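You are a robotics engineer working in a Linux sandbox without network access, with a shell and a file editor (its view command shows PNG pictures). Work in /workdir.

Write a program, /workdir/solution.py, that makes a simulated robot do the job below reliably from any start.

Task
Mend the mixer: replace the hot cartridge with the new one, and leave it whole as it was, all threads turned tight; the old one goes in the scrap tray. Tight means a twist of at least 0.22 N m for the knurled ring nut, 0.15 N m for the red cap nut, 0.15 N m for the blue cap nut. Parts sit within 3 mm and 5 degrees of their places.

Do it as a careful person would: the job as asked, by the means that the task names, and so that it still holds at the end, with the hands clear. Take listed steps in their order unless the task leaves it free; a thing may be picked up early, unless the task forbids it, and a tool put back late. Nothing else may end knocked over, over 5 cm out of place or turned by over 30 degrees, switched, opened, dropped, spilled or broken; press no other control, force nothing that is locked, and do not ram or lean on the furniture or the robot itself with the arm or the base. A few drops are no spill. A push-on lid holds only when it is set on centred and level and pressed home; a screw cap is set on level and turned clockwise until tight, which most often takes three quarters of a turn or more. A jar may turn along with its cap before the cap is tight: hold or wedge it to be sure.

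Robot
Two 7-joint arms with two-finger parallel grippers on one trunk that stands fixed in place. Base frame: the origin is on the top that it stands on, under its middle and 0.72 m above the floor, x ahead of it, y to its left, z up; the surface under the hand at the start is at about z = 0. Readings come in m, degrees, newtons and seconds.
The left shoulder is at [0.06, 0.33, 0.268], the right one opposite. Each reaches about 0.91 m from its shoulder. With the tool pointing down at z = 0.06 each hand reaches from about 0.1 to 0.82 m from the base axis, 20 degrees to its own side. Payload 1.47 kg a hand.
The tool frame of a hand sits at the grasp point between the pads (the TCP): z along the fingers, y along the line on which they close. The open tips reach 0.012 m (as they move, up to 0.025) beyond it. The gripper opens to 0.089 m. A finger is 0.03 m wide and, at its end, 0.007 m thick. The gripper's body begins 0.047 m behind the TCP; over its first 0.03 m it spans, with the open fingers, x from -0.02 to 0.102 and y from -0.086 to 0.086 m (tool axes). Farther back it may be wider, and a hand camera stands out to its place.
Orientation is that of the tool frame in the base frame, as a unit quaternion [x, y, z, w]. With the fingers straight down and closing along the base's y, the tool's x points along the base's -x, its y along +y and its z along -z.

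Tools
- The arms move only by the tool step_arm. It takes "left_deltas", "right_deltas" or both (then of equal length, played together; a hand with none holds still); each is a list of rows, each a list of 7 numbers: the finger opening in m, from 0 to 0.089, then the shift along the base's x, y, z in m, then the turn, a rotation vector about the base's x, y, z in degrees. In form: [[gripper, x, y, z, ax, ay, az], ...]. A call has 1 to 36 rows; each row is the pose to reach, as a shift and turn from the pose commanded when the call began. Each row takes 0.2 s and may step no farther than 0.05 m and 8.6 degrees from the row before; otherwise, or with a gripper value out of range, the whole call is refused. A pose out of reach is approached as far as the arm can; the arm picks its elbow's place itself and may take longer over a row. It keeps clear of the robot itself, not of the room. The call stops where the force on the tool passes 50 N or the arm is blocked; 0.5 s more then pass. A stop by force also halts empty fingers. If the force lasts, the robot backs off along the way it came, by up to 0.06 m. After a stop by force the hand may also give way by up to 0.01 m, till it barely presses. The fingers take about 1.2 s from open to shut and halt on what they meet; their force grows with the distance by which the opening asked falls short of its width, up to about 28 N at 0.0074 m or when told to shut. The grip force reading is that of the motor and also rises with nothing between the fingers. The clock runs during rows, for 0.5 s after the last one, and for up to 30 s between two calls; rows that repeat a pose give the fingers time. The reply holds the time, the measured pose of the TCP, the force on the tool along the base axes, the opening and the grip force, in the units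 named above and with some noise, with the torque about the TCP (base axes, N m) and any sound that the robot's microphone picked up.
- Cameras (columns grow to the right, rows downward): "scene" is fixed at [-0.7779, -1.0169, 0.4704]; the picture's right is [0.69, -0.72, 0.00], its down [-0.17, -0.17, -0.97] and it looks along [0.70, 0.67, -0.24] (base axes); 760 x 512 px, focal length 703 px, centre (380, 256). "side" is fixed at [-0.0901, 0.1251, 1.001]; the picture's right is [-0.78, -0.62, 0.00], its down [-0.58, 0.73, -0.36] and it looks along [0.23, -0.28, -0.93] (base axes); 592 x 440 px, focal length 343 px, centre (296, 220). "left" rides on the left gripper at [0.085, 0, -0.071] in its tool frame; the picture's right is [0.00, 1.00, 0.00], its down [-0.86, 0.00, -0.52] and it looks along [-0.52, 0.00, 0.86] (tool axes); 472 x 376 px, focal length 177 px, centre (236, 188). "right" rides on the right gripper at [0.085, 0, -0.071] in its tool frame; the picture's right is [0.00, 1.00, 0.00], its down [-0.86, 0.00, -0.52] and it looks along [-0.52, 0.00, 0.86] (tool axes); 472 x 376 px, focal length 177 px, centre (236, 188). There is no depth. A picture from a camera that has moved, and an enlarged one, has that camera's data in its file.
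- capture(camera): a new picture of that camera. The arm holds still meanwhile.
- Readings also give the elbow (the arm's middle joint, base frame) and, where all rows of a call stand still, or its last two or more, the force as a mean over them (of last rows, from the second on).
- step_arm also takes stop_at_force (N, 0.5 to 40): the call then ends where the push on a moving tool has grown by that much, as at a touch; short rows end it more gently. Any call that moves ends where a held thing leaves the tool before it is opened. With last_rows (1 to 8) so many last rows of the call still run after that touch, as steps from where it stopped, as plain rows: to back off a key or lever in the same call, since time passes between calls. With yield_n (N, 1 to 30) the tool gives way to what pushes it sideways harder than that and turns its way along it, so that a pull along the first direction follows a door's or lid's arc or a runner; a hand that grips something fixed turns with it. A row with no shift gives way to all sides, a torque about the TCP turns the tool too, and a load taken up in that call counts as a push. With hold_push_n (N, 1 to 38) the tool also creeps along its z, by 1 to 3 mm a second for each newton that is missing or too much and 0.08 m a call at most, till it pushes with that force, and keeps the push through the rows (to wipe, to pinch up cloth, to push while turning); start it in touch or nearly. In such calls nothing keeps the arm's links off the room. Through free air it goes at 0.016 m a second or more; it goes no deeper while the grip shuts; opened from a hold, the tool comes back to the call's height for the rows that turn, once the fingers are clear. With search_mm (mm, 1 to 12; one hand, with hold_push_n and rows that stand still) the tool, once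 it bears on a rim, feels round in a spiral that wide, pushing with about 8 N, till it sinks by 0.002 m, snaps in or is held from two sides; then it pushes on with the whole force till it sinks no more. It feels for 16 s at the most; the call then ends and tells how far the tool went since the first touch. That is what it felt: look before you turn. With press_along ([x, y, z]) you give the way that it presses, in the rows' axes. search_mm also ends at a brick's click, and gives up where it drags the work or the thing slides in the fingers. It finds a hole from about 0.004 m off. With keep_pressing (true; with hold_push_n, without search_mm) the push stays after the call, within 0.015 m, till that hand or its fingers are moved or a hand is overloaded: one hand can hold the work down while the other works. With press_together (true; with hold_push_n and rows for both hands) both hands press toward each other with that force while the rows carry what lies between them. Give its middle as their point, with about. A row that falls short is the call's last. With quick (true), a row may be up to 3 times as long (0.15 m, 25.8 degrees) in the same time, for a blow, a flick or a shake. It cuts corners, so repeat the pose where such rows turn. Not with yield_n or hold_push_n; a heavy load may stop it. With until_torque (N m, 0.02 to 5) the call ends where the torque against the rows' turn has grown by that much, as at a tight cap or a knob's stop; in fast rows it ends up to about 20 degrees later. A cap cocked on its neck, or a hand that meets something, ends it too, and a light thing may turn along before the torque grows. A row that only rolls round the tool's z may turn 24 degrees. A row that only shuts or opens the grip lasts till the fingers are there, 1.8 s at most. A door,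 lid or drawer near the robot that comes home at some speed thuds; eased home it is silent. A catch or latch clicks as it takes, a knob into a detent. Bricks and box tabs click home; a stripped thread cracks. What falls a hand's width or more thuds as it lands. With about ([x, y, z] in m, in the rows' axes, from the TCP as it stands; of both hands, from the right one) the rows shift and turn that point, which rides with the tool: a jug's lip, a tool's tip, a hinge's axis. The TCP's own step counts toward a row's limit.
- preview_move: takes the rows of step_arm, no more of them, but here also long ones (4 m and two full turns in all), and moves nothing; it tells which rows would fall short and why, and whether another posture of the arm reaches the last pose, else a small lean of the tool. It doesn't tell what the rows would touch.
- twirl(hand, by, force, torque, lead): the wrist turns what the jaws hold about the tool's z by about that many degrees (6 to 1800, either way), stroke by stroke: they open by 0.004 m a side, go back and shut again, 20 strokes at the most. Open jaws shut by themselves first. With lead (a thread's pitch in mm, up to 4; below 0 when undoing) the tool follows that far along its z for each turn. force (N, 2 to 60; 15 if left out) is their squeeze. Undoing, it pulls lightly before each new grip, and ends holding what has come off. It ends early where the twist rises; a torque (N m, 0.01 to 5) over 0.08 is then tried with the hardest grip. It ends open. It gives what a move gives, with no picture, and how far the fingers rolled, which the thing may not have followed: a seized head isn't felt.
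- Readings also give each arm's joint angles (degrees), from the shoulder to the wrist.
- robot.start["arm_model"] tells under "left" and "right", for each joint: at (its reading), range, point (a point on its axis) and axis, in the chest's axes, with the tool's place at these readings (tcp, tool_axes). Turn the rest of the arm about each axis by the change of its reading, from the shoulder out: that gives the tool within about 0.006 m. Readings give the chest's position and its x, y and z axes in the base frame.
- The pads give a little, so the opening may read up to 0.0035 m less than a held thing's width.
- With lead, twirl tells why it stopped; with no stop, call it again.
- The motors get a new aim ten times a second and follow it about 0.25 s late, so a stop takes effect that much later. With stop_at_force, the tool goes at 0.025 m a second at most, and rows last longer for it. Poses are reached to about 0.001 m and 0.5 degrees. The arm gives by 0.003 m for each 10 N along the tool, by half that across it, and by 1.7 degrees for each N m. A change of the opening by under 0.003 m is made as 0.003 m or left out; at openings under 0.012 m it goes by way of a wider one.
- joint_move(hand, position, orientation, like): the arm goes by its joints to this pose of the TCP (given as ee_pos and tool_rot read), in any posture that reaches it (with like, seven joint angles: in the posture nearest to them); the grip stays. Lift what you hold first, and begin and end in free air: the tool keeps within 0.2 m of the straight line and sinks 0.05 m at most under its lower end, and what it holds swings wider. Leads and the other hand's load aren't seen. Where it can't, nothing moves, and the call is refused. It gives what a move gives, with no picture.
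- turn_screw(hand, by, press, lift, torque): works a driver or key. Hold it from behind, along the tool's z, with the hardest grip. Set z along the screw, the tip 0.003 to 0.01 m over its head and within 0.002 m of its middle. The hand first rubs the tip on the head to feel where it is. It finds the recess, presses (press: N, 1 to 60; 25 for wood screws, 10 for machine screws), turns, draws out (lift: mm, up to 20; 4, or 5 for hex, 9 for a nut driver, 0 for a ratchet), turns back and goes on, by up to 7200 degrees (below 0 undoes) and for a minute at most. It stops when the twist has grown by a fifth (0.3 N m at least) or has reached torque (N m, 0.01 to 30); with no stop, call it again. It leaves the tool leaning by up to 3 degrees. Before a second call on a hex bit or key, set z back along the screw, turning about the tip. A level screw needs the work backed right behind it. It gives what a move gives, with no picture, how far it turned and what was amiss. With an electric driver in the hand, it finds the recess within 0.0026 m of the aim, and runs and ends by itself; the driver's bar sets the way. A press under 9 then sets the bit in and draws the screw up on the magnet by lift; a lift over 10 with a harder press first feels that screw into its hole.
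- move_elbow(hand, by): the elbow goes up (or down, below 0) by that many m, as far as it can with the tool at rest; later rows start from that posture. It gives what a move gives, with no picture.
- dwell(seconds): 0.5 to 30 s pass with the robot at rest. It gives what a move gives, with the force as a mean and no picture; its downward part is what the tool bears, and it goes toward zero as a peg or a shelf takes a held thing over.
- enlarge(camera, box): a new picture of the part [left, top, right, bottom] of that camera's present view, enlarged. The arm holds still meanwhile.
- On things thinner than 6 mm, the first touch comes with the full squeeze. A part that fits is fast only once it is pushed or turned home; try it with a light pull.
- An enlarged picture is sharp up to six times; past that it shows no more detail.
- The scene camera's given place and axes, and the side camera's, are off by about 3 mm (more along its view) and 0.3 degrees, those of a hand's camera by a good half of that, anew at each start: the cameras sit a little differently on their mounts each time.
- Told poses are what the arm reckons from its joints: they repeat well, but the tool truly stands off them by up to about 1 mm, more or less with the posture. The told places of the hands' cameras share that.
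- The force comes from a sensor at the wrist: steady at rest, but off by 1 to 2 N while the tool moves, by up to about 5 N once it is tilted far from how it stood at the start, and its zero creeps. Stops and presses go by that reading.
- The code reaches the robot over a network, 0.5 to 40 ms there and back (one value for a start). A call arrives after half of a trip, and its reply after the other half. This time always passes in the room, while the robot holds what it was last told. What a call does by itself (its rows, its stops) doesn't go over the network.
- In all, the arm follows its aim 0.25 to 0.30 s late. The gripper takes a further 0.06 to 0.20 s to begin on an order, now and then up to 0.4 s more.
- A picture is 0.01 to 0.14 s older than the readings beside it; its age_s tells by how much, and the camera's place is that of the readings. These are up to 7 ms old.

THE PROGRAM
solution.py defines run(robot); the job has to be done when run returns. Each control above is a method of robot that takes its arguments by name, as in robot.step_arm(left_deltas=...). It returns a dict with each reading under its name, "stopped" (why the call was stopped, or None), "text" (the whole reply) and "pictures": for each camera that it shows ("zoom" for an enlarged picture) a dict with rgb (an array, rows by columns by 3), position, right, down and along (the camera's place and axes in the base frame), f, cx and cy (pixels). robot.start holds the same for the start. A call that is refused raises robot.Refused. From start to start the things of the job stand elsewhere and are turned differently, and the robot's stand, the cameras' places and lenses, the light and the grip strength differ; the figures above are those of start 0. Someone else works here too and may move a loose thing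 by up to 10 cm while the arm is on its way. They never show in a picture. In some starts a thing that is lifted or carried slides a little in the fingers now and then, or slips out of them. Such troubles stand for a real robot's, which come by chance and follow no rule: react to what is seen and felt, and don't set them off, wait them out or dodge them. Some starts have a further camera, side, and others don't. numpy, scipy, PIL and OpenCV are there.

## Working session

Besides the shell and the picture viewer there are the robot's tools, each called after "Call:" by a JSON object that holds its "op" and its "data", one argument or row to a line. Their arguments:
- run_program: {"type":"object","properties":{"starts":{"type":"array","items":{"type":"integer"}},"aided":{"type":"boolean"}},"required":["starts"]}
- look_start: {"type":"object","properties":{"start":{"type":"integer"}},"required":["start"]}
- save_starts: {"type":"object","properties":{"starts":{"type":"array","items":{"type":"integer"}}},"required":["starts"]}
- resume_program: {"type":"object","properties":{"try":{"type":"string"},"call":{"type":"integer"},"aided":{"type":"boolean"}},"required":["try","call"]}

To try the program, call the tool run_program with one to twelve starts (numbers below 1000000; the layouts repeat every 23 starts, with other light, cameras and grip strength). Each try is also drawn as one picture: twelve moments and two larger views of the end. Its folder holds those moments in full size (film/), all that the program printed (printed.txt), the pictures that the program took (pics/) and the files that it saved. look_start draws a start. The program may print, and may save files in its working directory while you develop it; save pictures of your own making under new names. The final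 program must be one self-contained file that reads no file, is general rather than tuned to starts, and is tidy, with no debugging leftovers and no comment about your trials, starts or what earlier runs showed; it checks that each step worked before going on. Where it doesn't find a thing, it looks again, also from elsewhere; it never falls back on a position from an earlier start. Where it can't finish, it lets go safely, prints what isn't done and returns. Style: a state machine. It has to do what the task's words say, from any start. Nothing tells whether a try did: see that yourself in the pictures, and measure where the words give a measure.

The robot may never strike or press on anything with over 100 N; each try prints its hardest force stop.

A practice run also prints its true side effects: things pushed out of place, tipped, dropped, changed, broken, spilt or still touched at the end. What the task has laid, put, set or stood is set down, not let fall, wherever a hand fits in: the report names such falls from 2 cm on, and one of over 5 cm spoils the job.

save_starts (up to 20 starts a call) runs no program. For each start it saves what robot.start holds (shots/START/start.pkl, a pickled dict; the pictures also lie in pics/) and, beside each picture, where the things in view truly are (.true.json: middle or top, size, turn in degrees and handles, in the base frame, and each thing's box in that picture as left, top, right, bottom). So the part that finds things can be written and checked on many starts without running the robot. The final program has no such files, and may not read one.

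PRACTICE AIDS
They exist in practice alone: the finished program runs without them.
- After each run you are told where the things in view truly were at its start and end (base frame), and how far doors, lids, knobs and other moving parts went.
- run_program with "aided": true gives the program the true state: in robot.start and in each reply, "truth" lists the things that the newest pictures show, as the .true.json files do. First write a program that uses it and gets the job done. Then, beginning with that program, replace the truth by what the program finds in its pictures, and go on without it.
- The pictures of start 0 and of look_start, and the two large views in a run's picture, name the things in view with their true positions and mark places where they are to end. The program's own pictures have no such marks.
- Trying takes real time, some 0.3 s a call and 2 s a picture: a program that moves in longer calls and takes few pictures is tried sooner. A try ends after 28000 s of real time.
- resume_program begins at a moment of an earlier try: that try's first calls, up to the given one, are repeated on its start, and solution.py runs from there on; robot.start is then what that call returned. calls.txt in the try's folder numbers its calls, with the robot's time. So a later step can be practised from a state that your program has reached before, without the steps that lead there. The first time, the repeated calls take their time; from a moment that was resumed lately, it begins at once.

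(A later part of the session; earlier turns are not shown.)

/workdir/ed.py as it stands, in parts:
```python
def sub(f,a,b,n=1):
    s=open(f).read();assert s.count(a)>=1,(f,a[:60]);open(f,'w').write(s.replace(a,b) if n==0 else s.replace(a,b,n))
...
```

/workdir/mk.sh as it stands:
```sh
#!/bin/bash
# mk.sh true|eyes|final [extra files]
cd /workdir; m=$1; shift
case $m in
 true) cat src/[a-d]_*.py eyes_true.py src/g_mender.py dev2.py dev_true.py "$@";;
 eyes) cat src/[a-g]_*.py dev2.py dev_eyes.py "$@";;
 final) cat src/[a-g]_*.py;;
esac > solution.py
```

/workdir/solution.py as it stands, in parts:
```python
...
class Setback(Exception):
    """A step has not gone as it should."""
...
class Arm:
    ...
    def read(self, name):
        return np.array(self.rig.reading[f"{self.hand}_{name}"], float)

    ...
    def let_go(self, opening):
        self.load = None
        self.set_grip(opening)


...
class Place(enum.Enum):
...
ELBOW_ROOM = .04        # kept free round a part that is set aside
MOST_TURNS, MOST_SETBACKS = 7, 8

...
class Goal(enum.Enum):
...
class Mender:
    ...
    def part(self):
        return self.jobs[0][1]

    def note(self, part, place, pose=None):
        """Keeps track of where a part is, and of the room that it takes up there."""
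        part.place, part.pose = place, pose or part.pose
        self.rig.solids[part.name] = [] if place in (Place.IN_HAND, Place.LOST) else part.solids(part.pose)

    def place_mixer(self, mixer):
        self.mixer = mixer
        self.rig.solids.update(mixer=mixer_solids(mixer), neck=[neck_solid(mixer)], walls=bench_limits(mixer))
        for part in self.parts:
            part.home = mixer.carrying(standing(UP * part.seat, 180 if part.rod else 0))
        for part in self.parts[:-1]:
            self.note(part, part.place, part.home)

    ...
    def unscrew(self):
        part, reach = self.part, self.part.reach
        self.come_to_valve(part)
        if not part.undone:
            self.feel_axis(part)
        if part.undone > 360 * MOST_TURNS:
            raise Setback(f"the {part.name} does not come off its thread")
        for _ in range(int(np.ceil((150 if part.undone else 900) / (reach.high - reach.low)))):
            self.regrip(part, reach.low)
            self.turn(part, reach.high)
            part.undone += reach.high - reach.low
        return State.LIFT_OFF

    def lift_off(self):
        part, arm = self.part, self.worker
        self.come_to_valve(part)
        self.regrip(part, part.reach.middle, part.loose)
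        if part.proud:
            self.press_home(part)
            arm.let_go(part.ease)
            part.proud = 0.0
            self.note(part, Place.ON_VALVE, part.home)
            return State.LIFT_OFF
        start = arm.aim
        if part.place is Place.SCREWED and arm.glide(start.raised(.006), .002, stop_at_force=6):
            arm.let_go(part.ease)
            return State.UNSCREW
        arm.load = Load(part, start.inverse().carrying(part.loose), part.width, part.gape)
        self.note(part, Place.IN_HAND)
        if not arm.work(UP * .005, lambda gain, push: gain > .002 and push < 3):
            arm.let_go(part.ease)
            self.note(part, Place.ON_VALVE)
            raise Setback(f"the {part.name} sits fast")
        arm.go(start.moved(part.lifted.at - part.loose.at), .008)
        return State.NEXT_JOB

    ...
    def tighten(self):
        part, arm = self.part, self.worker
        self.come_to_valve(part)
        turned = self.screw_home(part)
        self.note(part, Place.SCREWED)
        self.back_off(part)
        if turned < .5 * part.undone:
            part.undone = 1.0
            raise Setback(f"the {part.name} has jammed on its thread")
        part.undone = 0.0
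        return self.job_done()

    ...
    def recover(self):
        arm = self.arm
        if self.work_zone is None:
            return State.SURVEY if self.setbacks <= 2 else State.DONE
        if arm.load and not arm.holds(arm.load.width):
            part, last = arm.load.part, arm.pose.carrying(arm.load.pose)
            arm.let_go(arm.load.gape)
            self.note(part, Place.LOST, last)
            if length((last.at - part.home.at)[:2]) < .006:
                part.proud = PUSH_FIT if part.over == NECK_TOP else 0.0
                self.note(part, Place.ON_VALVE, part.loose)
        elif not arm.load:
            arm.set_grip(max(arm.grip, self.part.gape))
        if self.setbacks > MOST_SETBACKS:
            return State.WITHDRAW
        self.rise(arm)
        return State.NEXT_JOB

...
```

```bash
cd /workdir && cat src/e_vision.py && cat ed.py && cat sm.sh && ls runs | tail -5
```

```text
# ------------------------------------------------------------------------- pictures and shapes

FAINT_EDGE = .04    # an edge of this strength counts half
SURE = .42          # a match that scores more is taken for the thing
CERTAIN = .6        # with more than this, it is no use to look for a better one


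def ramp(value, none, full):
    return np.clip((value - none) / (full - none), 0, 1)


def colour_maps(tone):
    """How much each pixel looks like each material. Its tone is the log of its colour over a grey."""
    red, blue, light = tone[..., 0] - tone[..., 1], tone[..., 2] - tone[..., 1], tone.max(axis=-1)
    warm, purple = red - blue, red + blue
    grey = ramp(np.hypot(red, blue), .17, .1)
    return {"red": ramp(purple, .3, .5) * ramp(red, .2, .4),
            "blue": ramp(warm, -.25, -.55),
            "brass": ramp(purple, -.15, -.4) * ramp(red, 0, .1),
            "green": ramp(purple, -.1, -.2) * ramp(red, .1, 0),
            "orange": ramp(red, .38, .48) * ramp(np.abs(purple - .25), .4, .25),
            "wood": ramp(warm, .1, .18) * ramp(red, .55, .4) * ramp(np.abs(purple - .1), .3, .2),
            "chrome": grey * ramp(light, -1.4, -.9),
            "white": grey * ramp(light, -.7, -.35),
            "slate": grey * ramp(light, -.2, -.5),
            "lit": ramp(light, -.75, -.45),
            "dark": ramp(light, -.4, -.8)}


def line(start, end, count=6):
    return np.linspace(vec(start), vec(end), count + 1)


def circle(middle, radius, count=24):
    angles = np.linspace(0, 2 * np.pi, count + 1)
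    return middle + radius * np.column_stack([np.cos(angles), np.sin(angles), 0 * angles])


def rectangle(size, height):
    corners = np.array([(1, 1, 0), (-1, 1, 0), (-1, -1, 0), (1, -1, 0), (1, 1, 0)]) * vec(size[:2], 0) / 2 + UP * height
    return np.vstack([line(a, b)[:-1] for a, b in zip(corners, corners[1:])] + [corners[:1]])


def grid(reach, step):
    """Level shifts, step apart, that cover a square."""
    ticks = np.arange(-round(reach / step), round(reach / step) + 1) * step
    return np.array([(x, y, 0) for x in ticks for y in ticks])


def in_sight(points, eye, solids, far=.08):
    """Which points have none of the solids in front of them."""
    rays = points[:, None] + unit(eye - points)[:, None] * np.linspace(0, far ** .5, 14)[:, None] ** 2
    return np.min([solid.distance(rays).min(axis=1) for solid in solids] + [np.ones(len(points))], axis=0) > -.0004


class Marks:
    """What a thing looks like in its own frame: strokes along its edges, and points of known colours.

    Those that its own solids hide from the eye are left out.
    """

    def __init__(self, edges, patches, eye=UP, solids=()):
        strokes = np.vstack([np.stack([edge[:-1], edge[1:]], axis=1) for edge in edges])
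        self.strokes = strokes[in_sight(strokes.mean(axis=1), eye, solids)]
        self.patches = {}
        for colour, points in patches:
            points = points[in_sight(points, eye, solids)]
            if len(points):
                self.patches[colour] = np.vstack([self.patches.get(colour, points[:0]), points])


class Picture:
    def __init__(self, shot, grey, offset):
        lens = np.array([[shot["f"], 0, shot["cx"] - .5], [0, shot["f"], shot["cy"] - .5], [0, 0, 1]])
        self.view = lens @ np.array([shot["right"], shot["down"], shot["along"]])
        self.eye, self.focal_length = vec(shot["position"]) + offset, shot["f"]
        self.tone = np.log(cv2.GaussianBlur(np.float32(shot["rgb"]), (0, 0), .7) / np.float32(grey) + .03)
        self.colours, self.edge_maps = colour_maps(self.tone), {}

    def project(self, points):
        rays = np.float32((points - self.eye) @ self.view.T)
        return rays[..., :2] / np.maximum(rays[..., 2:], 1e-3)

    def sample(self, image, points):
        """The values of an image at a table of points; 0 outside it."""
        return cv2.remap(image, self.project(points), None, cv2.INTER_LINEAR)

    def edges(self, blur):
        """For each pixel a vector as long as its edge is clear (up to 1), at twice that edge's angle."""
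        blur = 2 ** (round(2 * np.log2(max(blur, .7))) / 2)
        if blur not in self.edge_maps:
            down, right = np.gradient(cv2.GaussianBlur(self.tone, (0, 0), blur) * np.float32(blur), axis=(0, 1))
            xx, yy, xy = ((a * b).mean(axis=-1) for a, b in ((right, right), (down, down), (right, down)))
            nearby = cv2.dilate(xx + yy, np.ones((2 * round(1.5 * blur) + 1,) * 2))
            self.edge_maps[blur] = np.dstack([yy - xx, -2 * xy]) / (nearby + FAINT_EDGE ** 2)[..., None]
        return self.edge_maps[blur]

    def match(self, marks, pose, shifts, step):
        """How well, from 0 to 1, both the edges and the colours of a thing are seen at each shift."""
        strokes, shifts = pose.world(marks.strokes), shifts[:, None]
        right, down = np.diff(self.project(strokes), axis=1)[:, 0].T
        lengths = np.hypot(right, down) + 1e-6
        wanted = np.column_stack([right ** 2 - down ** 2, 2 * right * down]) / (lengths * lengths.sum())[:, None]
        blur = step / 2 * self.focal_length / length(pose.at - self.eye)
        edges = np.einsum("snk,nk->s", self.sample(self.edges(blur), strokes.mean(axis=1) + shifts), wanted)
        colours = [self.sample(self.colours[colour], pose.world(points) + shifts).mean(axis=1)
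                   for colour, points in marks.patches.items()]
        return np.sqrt(np.maximum(edges, .01) * np.exp(np.log(np.maximum(colours, .01)).mean(axis=0)))


@dataclass(frozen=True)
class Sighting:
    score: float
    pose: Pose

    @property
    def sure(self):
        """Its pose, if there is no doubt about it."""
        return self.pose if self.score > SURE else None


def best_of(sightings):
    return max(sightings, key=lambda sighting: sighting.score, default=Sighting(0.0, None))


def fit(pictures, shape, poses, reach, step):
    """The best match of a shape within reach of any of the poses. shape(eye, up) gives its marks."""
    shifts, sightings = grid(reach, step), []
    for pose in poses:
        scores = [picture.match(shape(pose.local(picture.eye), pose.axes[2]), pose, shifts, step) for picture in pictures]
        scores = np.linalg.norm(scores, ord=4, axis=0)
        sightings.append(Sighting(scores.max(), pose.moved(shifts[scores.argmax()])))
    return best_of(sightings)


def refine(pictures, shape, pose, step, radius=None, pivot=np.zeros(3)):
    """Makes a match finer and finer. A thing that reaches out to a radius is also turned."""
    while True:
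        yaws = np.degrees(step / radius) * np.arange(-2, 3) if radius else [0]
        sighting = fit(pictures, shape, [pose.turned(UP * yaw, pose.world(pivot)) for yaw in yaws], 2 * step, step)
        pose, step = sighting.pose, step / 2
        if step < .00015:
            return sighting


@dataclass(frozen=True)
class Look:
    bands: list                 # (top, radius, colour), from the foot up
    holes: tuple = (0, 0)       # the radii of the holes in its foot and its top
    inner: tuple = ()           # the radius and the height of a hole that is seen through its open foot

    @property
    def colour(self):
        return self.bands[-1][2]


LOOKS = {
    "red cap nut": Look([(.0145, .012, "red")], (.0044, 0)),
    "lever": Look([(.0175, .014, "chrome")], (.0045, .0045)),
    "shroud": Look([(.0325, .023, "chrome")], (.0195, .0047), (.0056, .033)),
    "ring nut": Look([(.0255, .019, "brass")], (.0158, .0077), (.0083, .023)),
    "old cartridge": Look([(.008, .01, None), (.037, .01, "green"), (.047, .007, None), (.078, .004, "green")]),
    "new cartridge": Look([(.008, .01, "red"), (.037, .01, "brass"), (.047, .007, "red"), (.078, .004, "brass")]),
}


def rod_lines(part, eye, offsets):
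    """Lines along a lever's rod, so far from its axis as the eye sees it."""
    across = unit(np.cross(vec(1, 0, 0), eye - UP * ROD_HEIGHT))
    return [line((part.radius + .003, 0, ROD_HEIGHT), (part.rod, 0, ROD_HEIGHT), 10) + across * offset
            for offset in offsets]


def rod_shape(lever, eye, up):
    """A chrome rod shows streaks of light along its length."""
    lines = rod_lines(lever, eye, np.linspace(-.0025, .0025, 5))
    return Marks(lines, [("chrome", lines[2])])


def hole_rims(part, eye):
    """The rims of the holes that the eye sees, all drawn on the end that faces it."""
    look, from_top = LOOKS[part.name], int(eye[2] > 0)
    if abs(unit(eye)[2]) < .3 or not look.holes[from_top]:
        return []
    rims = [circle(UP * part.height * from_top, look.holes[from_top])]
    if look.inner and not from_top:
        radius, height = look.inner
        rims.append(eye + (circle(UP * height, radius) - eye) * eye[2] / (eye[2] - height))
    return [rim for rim in rims if length(rim[:, :2]).max() < look.holes[from_top] + .0001]


def part_shape(part, eye, up):
    """The upright sides of a chrome part mirror the bench, so they are not looked for."""
    look = LOOKS[part.name]
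    edges, patches, solids, bottom, toward = [], [], [], 0.0, bearing(eye)
    for top, radius, colour in look.bands:
        solids.append(Cylinder(UP * bottom, UP * top, radius))
        mirror = colour == "chrome" and abs(up[2]) > .7
        for height, outward, hole in zip((bottom, top), (-1, 1), look.holes):
            if not mirror or outward * up[2] > 0:
                edges.append(circle(UP * height, radius))
            if outward * unit(eye)[2] > .3 and (colour != "chrome" or mirror):
                rings = [(hole + radius) / 2] + [ring for ring in (.25 * radius, .8 * radius) if ring > hole]
                patches += [(colour, circle(UP * height, ring, 8)) for ring in rings]
                if part.steady and not part.rod and outward == 1 and up[2] > .7:
                    patches.append(("lit", circle(UP * height, rings[0] if hole else rings[1], 8)))
        if not mirror:
            side = line(UP * bottom, UP * top)
            edges += [side + heading(toward + angle) * radius for angle in (-90, 90)]
            if length(unit(eye)[:2]) > .35:
                patches += [(shade, side[1:-1] + heading(toward + angle) * radius) for angle in (-25, 0, 25)
                            for shade in ((colour, "lit") if colour == "chrome" else (colour,))]
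        bottom = top
    for rim in hole_rims(part, eye):
        edges.append(rim)
        if np.ptp(rim[:, 0]) < part.radius:
            patches.append(("dark", (rim[::6] + 2 * rim[1:].mean(axis=0)) / 3))
    if part.rod:
        edges += rod_lines(part, eye, (-.0025, .0025))
        patches += [(shade, rod_lines(part, eye, [0])[0] + UP * ROD_RADIUS / 2) for shade in ("chrome", "lit")]
    return Marks(edges, [patch for patch in patches if patch[0]], eye, solids)


def mixer_shape(eye, up):
    caps = [vec(0, y, CAP_TOP - .002) for y in (0, -VALVE_SPACING)]
    middle = vec(0, -VALVE_SPACING / 2, 0)
    return Marks([middle + rectangle(PLATE_SIZE, PLATE_SIZE[2])] + [circle(cap - UP * .003, .012, 12) for cap in caps],
                 [("red", circle(caps[0], .006, 6)), ("blue", circle(caps[1], .006, 6)),
                  ("white", middle + rectangle(PLATE_SIZE - .03, PLATE_SIZE[2]))])


def tray_shape(eye, up):
    rim = TRAY_SIZE[2]
    beyond = eye + (rectangle(TRAY_SIZE + .012, rim) - eye) * eye[2] / (eye[2] - rim)
    return Marks([rectangle(TRAY_SIZE - .003, rim), rectangle(TRAY_SIZE - .007, 0)],
                 [("orange", rectangle(TRAY_SIZE - .014, rim)), ("wood", beyond)],
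                 eye, [box(UP * rim / 2, TRAY_SIZE - (.007, .007, 0))])


def rack_shape(eye, up):
    cups = [circle(vec(0, y, CUP_TOP), CUP_RADIUS - .001, 12) for y in CUP_PLACES]
    return Marks([rectangle(RACK_SIZE, RACK_SIZE[2])] + cups,
                 [("slate", rectangle(RACK_SIZE - .014, RACK_SIZE[2])), ("wood", rectangle(RACK_SIZE + .03, 0))])


def leaflet_shape(eye, up):
    half, slope = vec(0, LEAFLET_WIDTH / 2, 0), vec(LEAFLET_LEAN, 0, LEAFLET_HEIGHT) / 2
    front = line(-half, half, 20)
    ends = [line(half * side, half * side + slope, 12) for side in (-1, 1)]
    beside = [line(half * side, half * side + slope * (1, 1, side * eye[1] < half[1]), 20) for side in (-1.06, 1.06)]
    return Marks([front] + 2 * ends,
                 [("white", points * (1, .95, 1)) for points in ends + [front + slope * .08]]
                 + [("wood", points) for points in beside + [front - vec(.012, 0, 0)]])


def resting_poses(part, floor):
    """The ways in which a part can rest on a floor, with its middle over a point."""
    yaws = range(0, 360, 10 if part.rod else 15)
    if part.rod:
        return [standing(floor, yaw) for yaw in yaws]
    upturned = [Pose(floor + UP * part.height, turn(vec(180, 0, 0)))] if part.steady else []
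    return [standing(floor)] + upturned + [laid(part, floor, vec(1, 0, 0), yaw, 90) for yaw in yaws]


def sub(f,a,b,n=1):
    s=open(f).read();assert s.count(a)>=1,(f,a[:60]);open(f,'w').write(s.replace(a,b) if n==0 else s.replace(a,b,n))
def between(f,a,b,new):
    s=open(f).read();i=s.index(a);j=s.index(b,i);open(f,'w').write(s[:i]+new+s[j:])
G='src/a_geometry.py';B='src/b_model.py';A='src/c_arm.py';P='src/d_parts.py';V='src/e_vision.py';M='src/g_mender.py'
#!/bin/bash
# sm.sh run: the story of a run in brief
grep -E '^!!|   E spot|^@ (make_room|withdraw)' runs/$1/log.txt | sed -E 's/ score / s/; s/\[ +/[/g; s/ +/ /g; s/ t=.*//' | cut -c1-${2:-170} | uniq | head -${3:-40}
032_start110
032_start111
032_start115
032_start93
032_start97
```

```bash
cd /workdir && python3 - <<'E'
from ed import *
sub(M,"MOST_TURNS, MOST_SETBACKS = 7, 8","THREAD_TURN, MOST_TURN = 1260, 2880     # degrees that take a nut off its thread, as a rule and at the most\nMOST_SETBACKS = 16")
sub(M,"if part.undone > 360 * MOST_TURNS:","if part.undone > MOST_TURN:")
sub(M,"(150 if part.undone else 900)","(150 if part.undone else THREAD_TURN)")
sub(M,"if turned < .5 * part.undone:","if turned < .4 * min(part.undone, THREAD_TURN):")
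sub(M,"""            arm.let_go(part.ease)
            self.note(part, Place.ON_VALVE)
            raise Setback(f"the {part.name} sits fast")""","""            arm.let_go(part.ease)
            self.note_left_on_valve(part)
            raise Setback(f"the {part.name} sits fast")""")
sub(M,"""                self.note(part, Place.ON_VALVE, part.loose)
        elif""","""                self.note_left_on_valve(part)
        elif""")
sub(M,"""    def place_mixer(self, mixer):""","""    def note_left_on_valve(self, part):
        \"\"\"A nut that has stayed behind when it was to come off may still hang on its thread.\"\"\"
        self.note(part, Place.SCREWED if part.tight and self.goal is Goal.ASIDE else Place.ON_VALVE, part.loose)

    def place_mixer(self, mixer):""")
E
./mk.sh eyes && python3 -c "import ast;ast.parse(open('solution.py').read())" && grep -c P_DROP solution.py; cat dev2.py | head -80; cat dev_eyes.py | head -80
```

```text
0
import time as _time
np.set_printoptions(precision=4,suppress=True,linewidth=200)
_say=print
def _log(*a): open('log.txt','a').write(' '.join(map(str,a))+'\n')
def print(*a):
    _log('!!',*a);_say(*a)
_call=Rig.call
def _logged(self,control,**k):
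    self.n=getattr(self,'n',0)+1
    try: r=_call(self,control,**k)
    except Declined as e:
        _log(f'  #{self.n} DECLINED',str(e)[:150]);raise
    if control in('step_arm','joint_move','dwell'):
        h=k.get('hand') or ('left' if 'left_deltas' in k else 'right')
        rows=k.get(h+'_deltas',[])
        opt={a[:6]:b for a,b in k.items() if a in('stop_at_force','until_torque','hold_push_n','search_mm')}
        ex=[l[:200] for l in r['text'].split('\n') if not l.startswith(('left','right','time','chest','stopped','truth'))]
        _log(f"  #{self.n} {control[:5]}{len(rows) or ''} {h[0]} t={r['time']} p={r[h+'_ee_pos']} F={r[h+'_ft_force']} Mz={r[h+'_moment'][2]} o={r[h+'_opening']} g={r[h+'_finger_force']} q={[round(x) for x in r[h+'_joint angles']]} {opt or ''} {r['stopped'] or ''} {ex or ''}")
    return r
Rig.call=_logged
def _wrap(name):
    f=getattr(Mender,name)
    def g(self):
        _log(f"@ {name} {self.part.name if self.jobs else ''} call {getattr(self.rig,'n',0)} t={self.rig.reading['time']} cpu={_time.process_time():.0f}")
        return f(self)
    setattr(Mender,name,g)
for _s in State:
    if _s.name not in('DONE','NEXT_JOB'): _wrap(_s.name.lower())
import json as _json
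_TAG=['']
_NAMES={'red cap nut':'red cap nut','lever':'tap lever','shroud':'chrome shroud','ring nut':'knurled ring nut','old cartridge':'hot cartridge','new cartridge':'new cartridge'}
_call2=Rig.call
_TRUTH=[None]
def _pics(self,control,**k):
    r=_call2(self,control,**k)
    if control in('capture','enlarge'):
        _TRUTH[0]=r.get('truth');e=M[0].eyes;a=self.arms.get(k['camera'])
        open('looks.jsonl','a').write(_json.dumps(dict(n=self.n,cam=k['camera'],zoom=control=='enlarge',tag=_TAG[0],truth=r.get('truth'),grey=np.array(e.greys.get(k['camera'],0)).tolist(),offset=(a.pose.axes@e.offsets[a.hand]).tolist() if a else 0))+'\n')
    return r
Rig.call=_pics
def _show(p): return f"{p.at} x{bearing(p.axes[:,0]):.1f} z{p.axes[:,2].round(2)}" if isinstance(p,Pose) else str(p)
def _eye(name):
    f=getattr(Eyes,name)
    def g(self,*a):
        part=next((x for x in a if isinstance(x,Part)),None)
        _TAG[0]=name+(' '+part.name if part else '')
        R=r=f(self,*a);ex=''
        if isinstance(r,Sighting): _SCORE[0]=r.score;r=r.pose
        if part and _TRUTH[0]:
            ts=[t for t in _TRUTH[0] if t['name']==_NAMES[part.name]]
            ref=r.world(vec(.022 if part.rod else 0,0,part.height/2)) if isinstance(r,Pose) and name!='mixer' else part.home.at
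            if ts:
                t=min(ts,key=lambda t:length(vec(t['centre'])-ref));ex=f"TRUE {t['centre']} yaw {t['yaw']} tilt {t['tilt']} err {((ref-t['centre'])*1000).round(1)}"
        _log('   E',name,part.name if part else '',[_show(x) for x in r] if isinstance(r,tuple) else _show(r),'score %.2f'%_SCORE[0],ex)
        return R
    setattr(Eyes,name,g)
for _n in('survey','mixer','tray','in_tray','locate','spot','still_there','rod_yaw','correct'): _eye(_n)
_SCORE=[0];_sure=Sighting.sure.fget
def _su(s): _SCORE[0]=s.score;return _sure(s)
Sighting.sure=property(_su)
_axis=Mender.feel_axis
def _fa(self,part):
    _axis(self,part);_log('   axis',part.home.at,part.reach)
Mender.feel_axis=_fa
_twist=Arm.twist
def _tw(self,about):
    t=_twist(self,about);_log('   twist',round(t,3));return t
Arm.twist=_tw
M=[None]
def run(robot):
    M[0]=Mender(robot);M[0].run()
```

Call:
{"op": "run_program", "data": {
  "starts": [116,117,118,119,120,121,122,123,124,125,126,127]
}}

```text
start 116: the program ran to its end; ended at 2974 s after 1795 calls; force stops 0; side effects: none; picture: runs/033_start116/film.png
truly, at the start (base frame, m): new cartridge middle [0.082, -0.02, 0.047], turned 99.0 degrees; chrome shroud middle [0.065, -0.075, 0.062], turned -90.0 degrees; tap lever middle [0.043, -0.075, 0.089], turned -90.0 degrees; chrome shroud middle [0.065, -0.225, 0.062], turned -90.0 degrees; tap lever middle [0.043, -0.225, 0.089], turned -90.0 degrees; red cap nut middle [0.065, -0.075, 0.106], turned -90.0 degrees; blue cap nut middle [0.065, -0.225, 0.106], turned -90.0 degrees; scrap top [0.235, -0.45, 0.004], turned -90.0 degrees; leaflet middle [0.414, -0.081, 0.133], turned -73.0 degrees; scrap tray middle [0.235, -0.45, 0.015], turned -90.0 degrees
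truly, at the end (base frame, m): new cartridge middle [0.065, -0.075, 0.069], turned -53.0 degrees; chrome shroud middle [0.065, -0.076, 0.062], turned 82.0 degrees; tap lever middle [0.043, -0.075, 0.089], turned -91.0 degrees; chrome shroud middle [0.065, -0.225, 0.062], turned -90.0 degrees; tap lever middle [0.043, -0.225, 0.089], turned -90.0 degrees; red cap nut middle [0.065, -0.075, 0.106], turned -13.0 degrees; blue cap nut middle [0.065, -0.225, 0.106], turned -90.0 degrees; hot cartridge middle [0.238, -0.458, 0.014], turned -165.0 degrees; scrap top [0.235, -0.45, 0.004], turned -90.0 degrees
PICK_UP: the shroud is not where it was seen
PICK_UP: the shroud is not where it was seen
PICK_UP: the shroud is not where it was seen
PICK_UP: the shroud is not where it was seen
SET_DOWN: the shroud is not to be seen
PICK_UP: the shroud is not where it was seen
The mixer is mended.

start 117: the program ran to its end; ended at 1066 s after 503 calls; force stops 0; side effects: none; picture: runs/033_start117/film.png
truly, at the start (base frame, m): new cartridge middle [0.223, 0.264, 0.039], turned -115.0 degrees; chrome shroud middle [0.065, 0.225, 0.062], turned -90.0 degrees; tap lever middle [0.043, 0.225, 0.089], turned -90.0 degrees; chrome shroud middle [0.065, 0.075, 0.062], turned -90.0 degrees; tap lever middle [0.043, 0.075, 0.089], turned -90.0 degrees; red cap nut middle [0.065, 0.225, 0.106], turned -90.0 degrees; blue cap nut middle [0.065, 0.075, 0.106], turned -90.0 degrees; scrap top [0.235, -0.15, 0.004], turned -90.0 degrees; leaflet middle [0.38, 0.167, 0.133], turned -88.0 degrees; scrap tray middle [0.235, -0.15, 0.015], turned -90.0 degrees
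truly, at the end (base frame, m): new cartridge middle [0.065, 0.225, 0.069], turned -113.0 degrees; chrome shroud middle [0.066, 0.225, 0.062], turned -89.0 degrees; tap lever middle [0.043, 0.225, 0.089], turned -90.0 degrees; chrome shroud middle [0.065, 0.075, 0.062], turned -90.0 degrees; tap lever middle [0.043, 0.075, 0.089], turned -90.0 degrees; red cap nut middle [0.065, 0.225, 0.106], turned 175.0 degrees; blue cap nut middle [0.065, 0.075, 0.106], turned -90.0 degrees; hot cartridge middle [0.241, -0.16, 0.014], turned -149.0 degrees; scrap top [0.235, -0.15, 0.004], turned -90.0 degrees; scrap tray middle [0.235, -0.15, 0.015], turned -90.0 degrees
PICK_UP: the new cartridge slipped from the fingers
PICK_UP: the ring nut is not where it was seen
PICK_UP: the ring nut is not to be seen
FIT: the red cap nut slipped from the fingers
The mixer is mended.

start 118: the program ran to its end; ended at 1033 s after 482 calls; force stops 0; side effects: none; picture: runs/033_start118/film.png
truly, at the start (base frame, m): new cartridge middle [0.245, 0.274, 0.039], turned 83.0 degrees; chrome shroud middle [0.065, 0.225, 0.062], turned -90.0 degrees; tap lever middle [0.043, 0.225, 0.089], turned -90.0 degrees; chrome shroud middle [0.065, 0.075, 0.062], turned -90.0 degrees; tap lever middle [0.043, 0.075, 0.089], turned -90.0 degrees; red cap nut middle [0.065, 0.225, 0.106], turned -90.0 degrees; blue cap nut middle [0.065, 0.075, 0.106], turned -90.0 degrees; scrap top [0.235, -0.15, 0.004], turned -90.0 degrees; leaflet middle [0.391, 0.244, 0.133], turned -92.0 degrees; scrap tray middle [0.235, -0.15, 0.015], turned -90.0 degrees
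truly, at the end (base frame, m): new cartridge middle [0.065, 0.225, 0.069], turned 88.0 degrees; chrome shroud middle [0.065, 0.225, 0.062], turned -136.0 degrees; tap lever middle [0.043, 0.225, 0.089], turned -91.0 degrees; chrome shroud middle [0.065, 0.075, 0.062], turned -90.0 degrees; tap lever middle [0.043, 0.075, 0.089], turned -90.0 degrees; red cap nut middle [0.065, 0.225, 0.106], turned 84.0 degrees; blue cap nut middle [0.065, 0.075, 0.106], turned -90.0 degrees; hot cartridge middle [0.24, -0.157, 0.014], turned -150.0 degrees; scrap top [0.235, -0.15, 0.004], turned -90.0 degrees; scrap tray middle [0.235, -0.15, 0.015], turned -90.0 degrees
PICK_UP: the ring nut is not where it was seen
PICK_UP: the ring nut is not to be seen
The mixer is mended.

start 119: the program ran to its end; ended at 1902 s after 1171 calls; force stops 0; side effects: none; picture: runs/033_start119/film.png
truly, at the start (base frame, m): new cartridge middle [0.382, 0.404, 0.039], turned -113.0 degrees; chrome shroud middle [0.065, 0.225, 0.062], turned -90.0 degrees; tap lever middle [0.043, 0.225, 0.089], turned -90.0 degrees; chrome shroud middle [0.065, 0.075, 0.062], turned -90.0 degrees; tap lever middle [0.043, 0.075, 0.089], turned -90.0 degrees; red cap nut middle [0.065, 0.225, 0.106], turned -90.0 degrees; blue cap nut middle [0.065, 0.075, 0.106], turned -90.0 degrees; scrap top [0.235, -0.15, 0.004], turned -90.0 degrees; leaflet middle [0.424, 0.103, 0.133], turned -91.0 degrees; scrap tray middle [0.235, -0.15, 0.015], turned -90.0 degrees
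truly, at the end (base frame, m): new cartridge middle [0.065, 0.225, 0.069], turned 112.0 degrees; chrome shroud middle [0.066, 0.225, 0.062], turned -150.0 degrees; tap lever middle [0.043, 0.225, 0.089], turned -90.0 degrees; chrome shroud middle [0.065, 0.075, 0.062], turned -90.0 degrees; tap lever middle [0.043, 0.075, 0.089], turned -90.0 degrees; red cap nut middle [0.065, 0.225, 0.106], turned 31.0 degrees; blue cap nut middle [0.065, 0.075, 0.106], turned -90.0 degrees; hot cartridge middle [0.242, -0.151, 0.014], turned -151.0 degrees; scrap top [0.235, -0.15, 0.004], turned -90.0 degrees; scrap tray middle [0.235, -0.15, 0.015], turned -90.0 degrees
The mixer is mended.

start 120: the program ran to its end; ended at 813 s after 347 calls; force stops 0; side effects: none; picture: runs/033_start120/film.png
truly, at the start (base frame, m): new cartridge middle [0.127, 0.038, 0.039], turned -157.0 degrees; chrome shroud middle [0.065, -0.075, 0.062], turned -90.0 degrees; tap lever middle [0.043, -0.075, 0.089], turned -90.0 degrees; chrome shroud middle [0.065, -0.225, 0.062], turned -90.0 degrees; tap lever middle [0.043, -0.225, 0.089], turned -90.0 degrees; red cap nut middle [0.065, -0.075, 0.106], turned -90.0 degrees; blue cap nut middle [0.065, -0.225, 0.106], turned -90.0 degrees; scrap top [0.235, -0.45, 0.004], turned -90.0 degrees; leaflet middle [0.372, -0.143, 0.133], turned -88.0 degrees; scrap tray middle [0.235, -0.45, 0.015], turned -90.0 degrees
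truly, at the end (base frame, m): new cartridge middle [0.065, -0.075, 0.069], turned 98.0 degrees; chrome shroud middle [0.065, -0.076, 0.062], turned -59.0 degrees; tap lever middle [0.044, -0.074, 0.089], turned -91.0 degrees; chrome shroud middle [0.065, -0.225, 0.062], turned -90.0 degrees; tap lever middle [0.043, -0.225, 0.089], turned -90.0 degrees; red cap nut middle [0.065, -0.075, 0.106], turned 2.0 degrees; blue cap nut middle [0.065, -0.225, 0.106], turned -90.0 degrees; hot cartridge middle [0.237, -0.454, 0.014], turned -164.0 degrees; scrap top [0.235, -0.45, 0.004], turned -90.0 degrees
The mixer is mended.

start 121: the program ran to its end; ended at 999 s after 450 calls; force stops 0; side effects: none; picture: runs/033_start121/film.png
truly, at the start (base frame, m): new cartridge middle [0.119, 0.111, 0.047], turned 164.0 degrees; chrome shroud middle [0.065, 0.225, 0.062], turned -90.0 degrees; tap lever middle [0.043, 0.225, 0.089], turned -90.0 degrees; chrome shroud middle [0.065, 0.075, 0.062], turned -90.0 degrees; tap lever middle [0.043, 0.075, 0.089], turned -90.0 degrees; red cap nut middle [0.065, 0.225, 0.106], turned -90.0 degrees; blue cap nut middle [0.065, 0.075, 0.106], turned -90.0 degrees; scrap top [0.235, -0.15, 0.004], turned -90.0 degrees; leaflet middle [0.386, 0.257, 0.133], turned -103.0 degrees; scrap tray middle [0.235, -0.15, 0.015], turned -90.0 degrees
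truly, at the end (base frame, m): new cartridge middle [0.065, 0.225, 0.069], turned 53.0 degrees; chrome shroud middle [0.065, 0.226, 0.062], turned -158.0 degrees; tap lever middle [0.044, 0.225, 0.089], turned -90.0 degrees; chrome shroud middle [0.065, 0.075, 0.062], turned -90.0 degrees; tap lever middle [0.043, 0.075, 0.089], turned -90.0 degrees; red cap nut middle [0.065, 0.225, 0.106], turned 71.0 degrees; blue cap nut middle [0.065, 0.075, 0.106], turned -90.0 degrees; hot cartridge middle [0.243, -0.158, 0.014], turned -151.0 degrees; scrap top [0.235, -0.15, 0.004], turned -90.0 degrees; scrap tray middle [0.235, -0.15, 0.015], turned -90.0 degrees
The mixer is mended.

start 122: the program ran to its end; ended at 973 s after 448 calls; force stops 0; side effects: none; picture: runs/033_start122/film.png
truly, at the start (base frame, m): new cartridge middle [0.315, 0.448, 0.039], turned -102.0 degrees; chrome shroud middle [0.065, 0.225, 0.062], turned -90.0 degrees; tap lever middle [0.043, 0.225, 0.089], turned -90.0 degrees; chrome shroud middle [0.065, 0.075, 0.062], turned -90.0 degrees; tap lever middle [0.043, 0.075, 0.089], turned -90.0 degrees; red cap nut middle [0.065, 0.225, 0.106], turned -90.0 degrees; blue cap nut middle [0.065, 0.075, 0.106], turned -90.0 degrees; scrap top [0.235, -0.15, 0.004], turned -90.0 degrees; leaflet middle [0.409, 0.19, 0.133], turned -94.0 degrees; scrap tray middle [0.235, -0.15, 0.015], turned -90.0 degrees
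truly, at the end (base frame, m): new cartridge middle [0.065, 0.225, 0.069], turned -157.0 degrees; chrome shroud middle [0.064, 0.226, 0.062], turned -134.0 degrees; tap lever middle [0.043, 0.224, 0.089], turned -89.0 degrees; chrome shroud middle [0.065, 0.075, 0.062], turned -90.0 degrees; tap lever middle [0.043, 0.075, 0.089], turned -90.0 degrees; red cap nut middle [0.065, 0.225, 0.106], turned 86.0 degrees; blue cap nut middle [0.065, 0.075, 0.106], turned -90.0 degrees; hot cartridge middle [0.242, -0.156, 0.014], turned -151.0 degrees; scrap top [0.235, -0.15, 0.004], turned -90.0 degrees; scrap tray middle [0.235, -0.15, 0.015], turned -90.0 degrees
The mixer is mended.

start 123: the program ran to its end; ended at 909 s after 414 calls; force stops 0; side effects: none; picture: runs/033_start123/film.png
truly, at the start (base frame, m): new cartridge middle [0.268, 0.102, 0.039], turned 133.0 degrees; chrome shroud middle [0.065, 0.225, 0.062], turned -90.0 degrees; tap lever middle [0.043, 0.225, 0.089], turned -90.0 degrees; chrome shroud middle [0.065, 0.075, 0.062], turned -90.0 degrees; tap lever middle [0.043, 0.075, 0.089], turned -90.0 degrees; red cap nut middle [0.065, 0.225, 0.106], turned -90.0 degrees; blue cap nut middle [0.065, 0.075, 0.106], turned -90.0 degrees; scrap top [0.235, -0.15, 0.004], turned -90.0 degrees; leaflet middle [0.407, 0.272, 0.133], turned -93.0 degrees; scrap tray middle [0.235, -0.15, 0.015], turned -90.0 degrees
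truly, at the end (base frame, m): new cartridge middle [0.065, 0.225, 0.069], turned 137.0 degrees; chrome shroud middle [0.065, 0.226, 0.062], turned -161.0 degrees; tap lever middle [0.044, 0.225, 0.089], turned -90.0 degrees; chrome shroud middle [0.065, 0.075, 0.062], turned -90.0 degrees; tap lever middle [0.043, 0.075, 0.089], turned -90.0 degrees; red cap nut middle [0.065, 0.225, 0.106], turned 59.0 degrees; blue cap nut middle [0.065, 0.075, 0.106], turned -90.0 degrees; hot cartridge middle [0.243, -0.163, 0.014], turned -150.0 degrees; scrap top [0.235, -0.15, 0.004], turned -90.0 degrees; scrap tray middle [0.235, -0.15, 0.015], turned -90.0 degrees
The mixer is mended.

start 124: the program ran to its end; ended at 981 s after 456 calls; force stops 0; side effects: none; picture: runs/033_start124/film.png
truly, at the start (base frame, m): new cartridge middle [0.178, 0.217, 0.01], turned -10.0 degrees; chrome shroud middle [0.065, 0.225, 0.062], turned -90.0 degrees; tap lever middle [0.043, 0.225, 0.089], turned -90.0 degrees; chrome shroud middle [0.065, 0.075, 0.062], turned -90.0 degrees; tap lever middle [0.043, 0.075, 0.089], turned -90.0 degrees; red cap nut middle [0.065, 0.225, 0.106], turned -90.0 degrees; blue cap nut middle [0.065, 0.075, 0.106], turned -90.0 degrees; scrap top [0.235, -0.15, 0.004], turned -90.0 degrees; leaflet middle [0.411, 0.045, 0.133], turned -90.0 degrees; scrap tray middle [0.235, -0.15, 0.015], turned -90.0 degrees
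truly, at the end (base frame, m): new cartridge middle [0.065, 0.225, 0.069], turned 59.0 degrees; chrome shroud middle [0.065, 0.226, 0.062], turned -85.0 degrees; tap lever middle [0.043, 0.226, 0.089], turned -90.0 degrees; chrome shroud middle [0.065, 0.075, 0.062], turned -90.0 degrees; tap lever middle [0.043, 0.075, 0.089], turned -90.0 degrees; red cap nut middle [0.065, 0.225, 0.106], turned 116.0 degrees; blue cap nut middle [0.065, 0.075, 0.106], turned -90.0 degrees; hot cartridge middle [0.241, -0.154, 0.014], turned -150.0 degrees; scrap top [0.235, -0.15, 0.004], turned -90.0 degrees; scrap tray middle [0.235, -0.15, 0.015], turned -90.0 degrees
The mixer is mended.

start 125: the program ran to its end; ended at 1023 s after 458 calls; force stops 0; side effects: none; picture: runs/033_start125/film.png
truly, at the start (base frame, m): new cartridge middle [0.197, 0.255, 0.039], turned -117.0 degrees; chrome shroud middle [0.065, 0.225, 0.062], turned -90.0 degrees; tap lever middle [0.043, 0.225, 0.089], turned -90.0 degrees; chrome shroud middle [0.065, 0.075, 0.062], turned -90.0 degrees; tap lever middle [0.043, 0.075, 0.089], turned -90.0 degrees; red cap nut middle [0.065, 0.225, 0.106], turned -90.0 degrees; blue cap nut middle [0.065, 0.075, 0.106], turned -90.0 degrees; scrap top [0.235, -0.15, 0.004], turned -90.0 degrees; leaflet middle [0.361, 0.187, 0.133], turned -89.0 degrees
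truly, at the end (base frame, m): new cartridge middle [0.065, 0.225, 0.069], turned 137.0 degrees; chrome shroud middle [0.066, 0.225, 0.062], turned -79.0 degrees; tap lever middle [0.043, 0.224, 0.089], turned -89.0 degrees; chrome shroud middle [0.065, 0.075, 0.062], turned -90.0 degrees; tap lever middle [0.043, 0.075, 0.089], turned -90.0 degrees; red cap nut middle [0.065, 0.225, 0.106], turned 45.0 degrees; blue cap nut middle [0.065, 0.075, 0.106], turned -90.0 degrees; hot cartridge middle [0.242, -0.151, 0.014], turned -151.0 degrees; scrap top [0.235, -0.15, 0.004], turned -90.0 degrees; scrap tray middle [0.235, -0.15, 0.015], turned -90.0 degrees
PICK_UP: the ring nut is not where it was seen
PICK_UP: the ring nut is not to be seen
The mixer is mended.

start 126: the program ran to its end; ended at 961 s after 424 calls; force stops 0; side effects: none; picture: runs/033_start126/film.png
truly, at the start (base frame, m): new cartridge middle [0.24, 0.289, 0.039], turned 108.0 degrees; chrome shroud middle [0.065, 0.225, 0.062], turned -90.0 degrees; tap lever middle [0.043, 0.225, 0.089], turned -90.0 degrees; chrome shroud middle [0.065, 0.075, 0.062], turned -90.0 degrees; tap lever middle [0.043, 0.075, 0.089], turned -90.0 degrees; red cap nut middle [0.065, 0.225, 0.106], turned -90.0 degrees; blue cap nut middle [0.065, 0.075, 0.106], turned -90.0 degrees; scrap top [0.235, -0.15, 0.004], turned -90.0 degrees; leaflet middle [0.414, 0.142, 0.133], turned -88.0 degrees; scrap tray middle [0.235, -0.15, 0.015], turned -90.0 degrees
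truly, at the end (base frame, m): new cartridge middle [0.065, 0.225, 0.069], turned 93.0 degrees; chrome shroud middle [0.065, 0.226, 0.062], turned -76.0 degrees; tap lever middle [0.043, 0.225, 0.089], turned -90.0 degrees; chrome shroud middle [0.065, 0.075, 0.062], turned -90.0 degrees; tap lever middle [0.043, 0.075, 0.089], turned -90.0 degrees; red cap nut middle [0.065, 0.225, 0.106], turned 60.0 degrees; blue cap nut middle [0.065, 0.075, 0.106], turned -90.0 degrees; hot cartridge middle [0.242, -0.155, 0.014], turned -150.0 degrees; scrap top [0.235, -0.15, 0.004], turned -90.0 degrees; scrap tray middle [0.235, -0.15, 0.015], turned -90.0 degrees
The mixer is mended.

start 127: the program ran to its end; ended at 980 s after 445 calls; force stops 0; side effects: none; picture: runs/033_start127/film.png
truly, at the start (base frame, m): new cartridge middle [0.197, 0.272, 0.039], turned 80.0 degrees; chrome shroud middle [0.065, 0.225, 0.062], turned -90.0 degrees; tap lever middle [0.043, 0.225, 0.089], turned -90.0 degrees; chrome shroud middle [0.065, 0.075, 0.062], turned -90.0 degrees; tap lever middle [0.043, 0.075, 0.089], turned -90.0 degrees; red cap nut middle [0.065, 0.225, 0.106], turned -90.0 degrees; blue cap nut middle [0.065, 0.075, 0.106], turned -90.0 degrees; scrap top [0.235, -0.15, 0.004], turned -90.0 degrees; leaflet middle [0.378, 0.242, 0.133], turned -104.0 degrees
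truly, at the end (base frame, m): new cartridge middle [0.065, 0.225, 0.069], turned 6.0 degrees; chrome shroud middle [0.065, 0.226, 0.062], turned -130.0 degrees; tap lever middle [0.044, 0.225, 0.089], turned -90.0 degrees; chrome shroud middle [0.065, 0.075, 0.062], turned -90.0 degrees; tap lever middle [0.043, 0.075, 0.089], turned -90.0 degrees; red cap nut middle [0.065, 0.225, 0.106], turned 31.0 degrees; blue cap nut middle [0.065, 0.075, 0.106], turned -90.0 degrees; hot cartridge middle [0.241, -0.159, 0.014], turned -151.0 degrees; scrap top [0.235, -0.15, 0.004], turned -90.0 degrees; scrap tray middle [0.235, -0.15, 0.015], turned -90.0 degrees
The mixer is mended.
```

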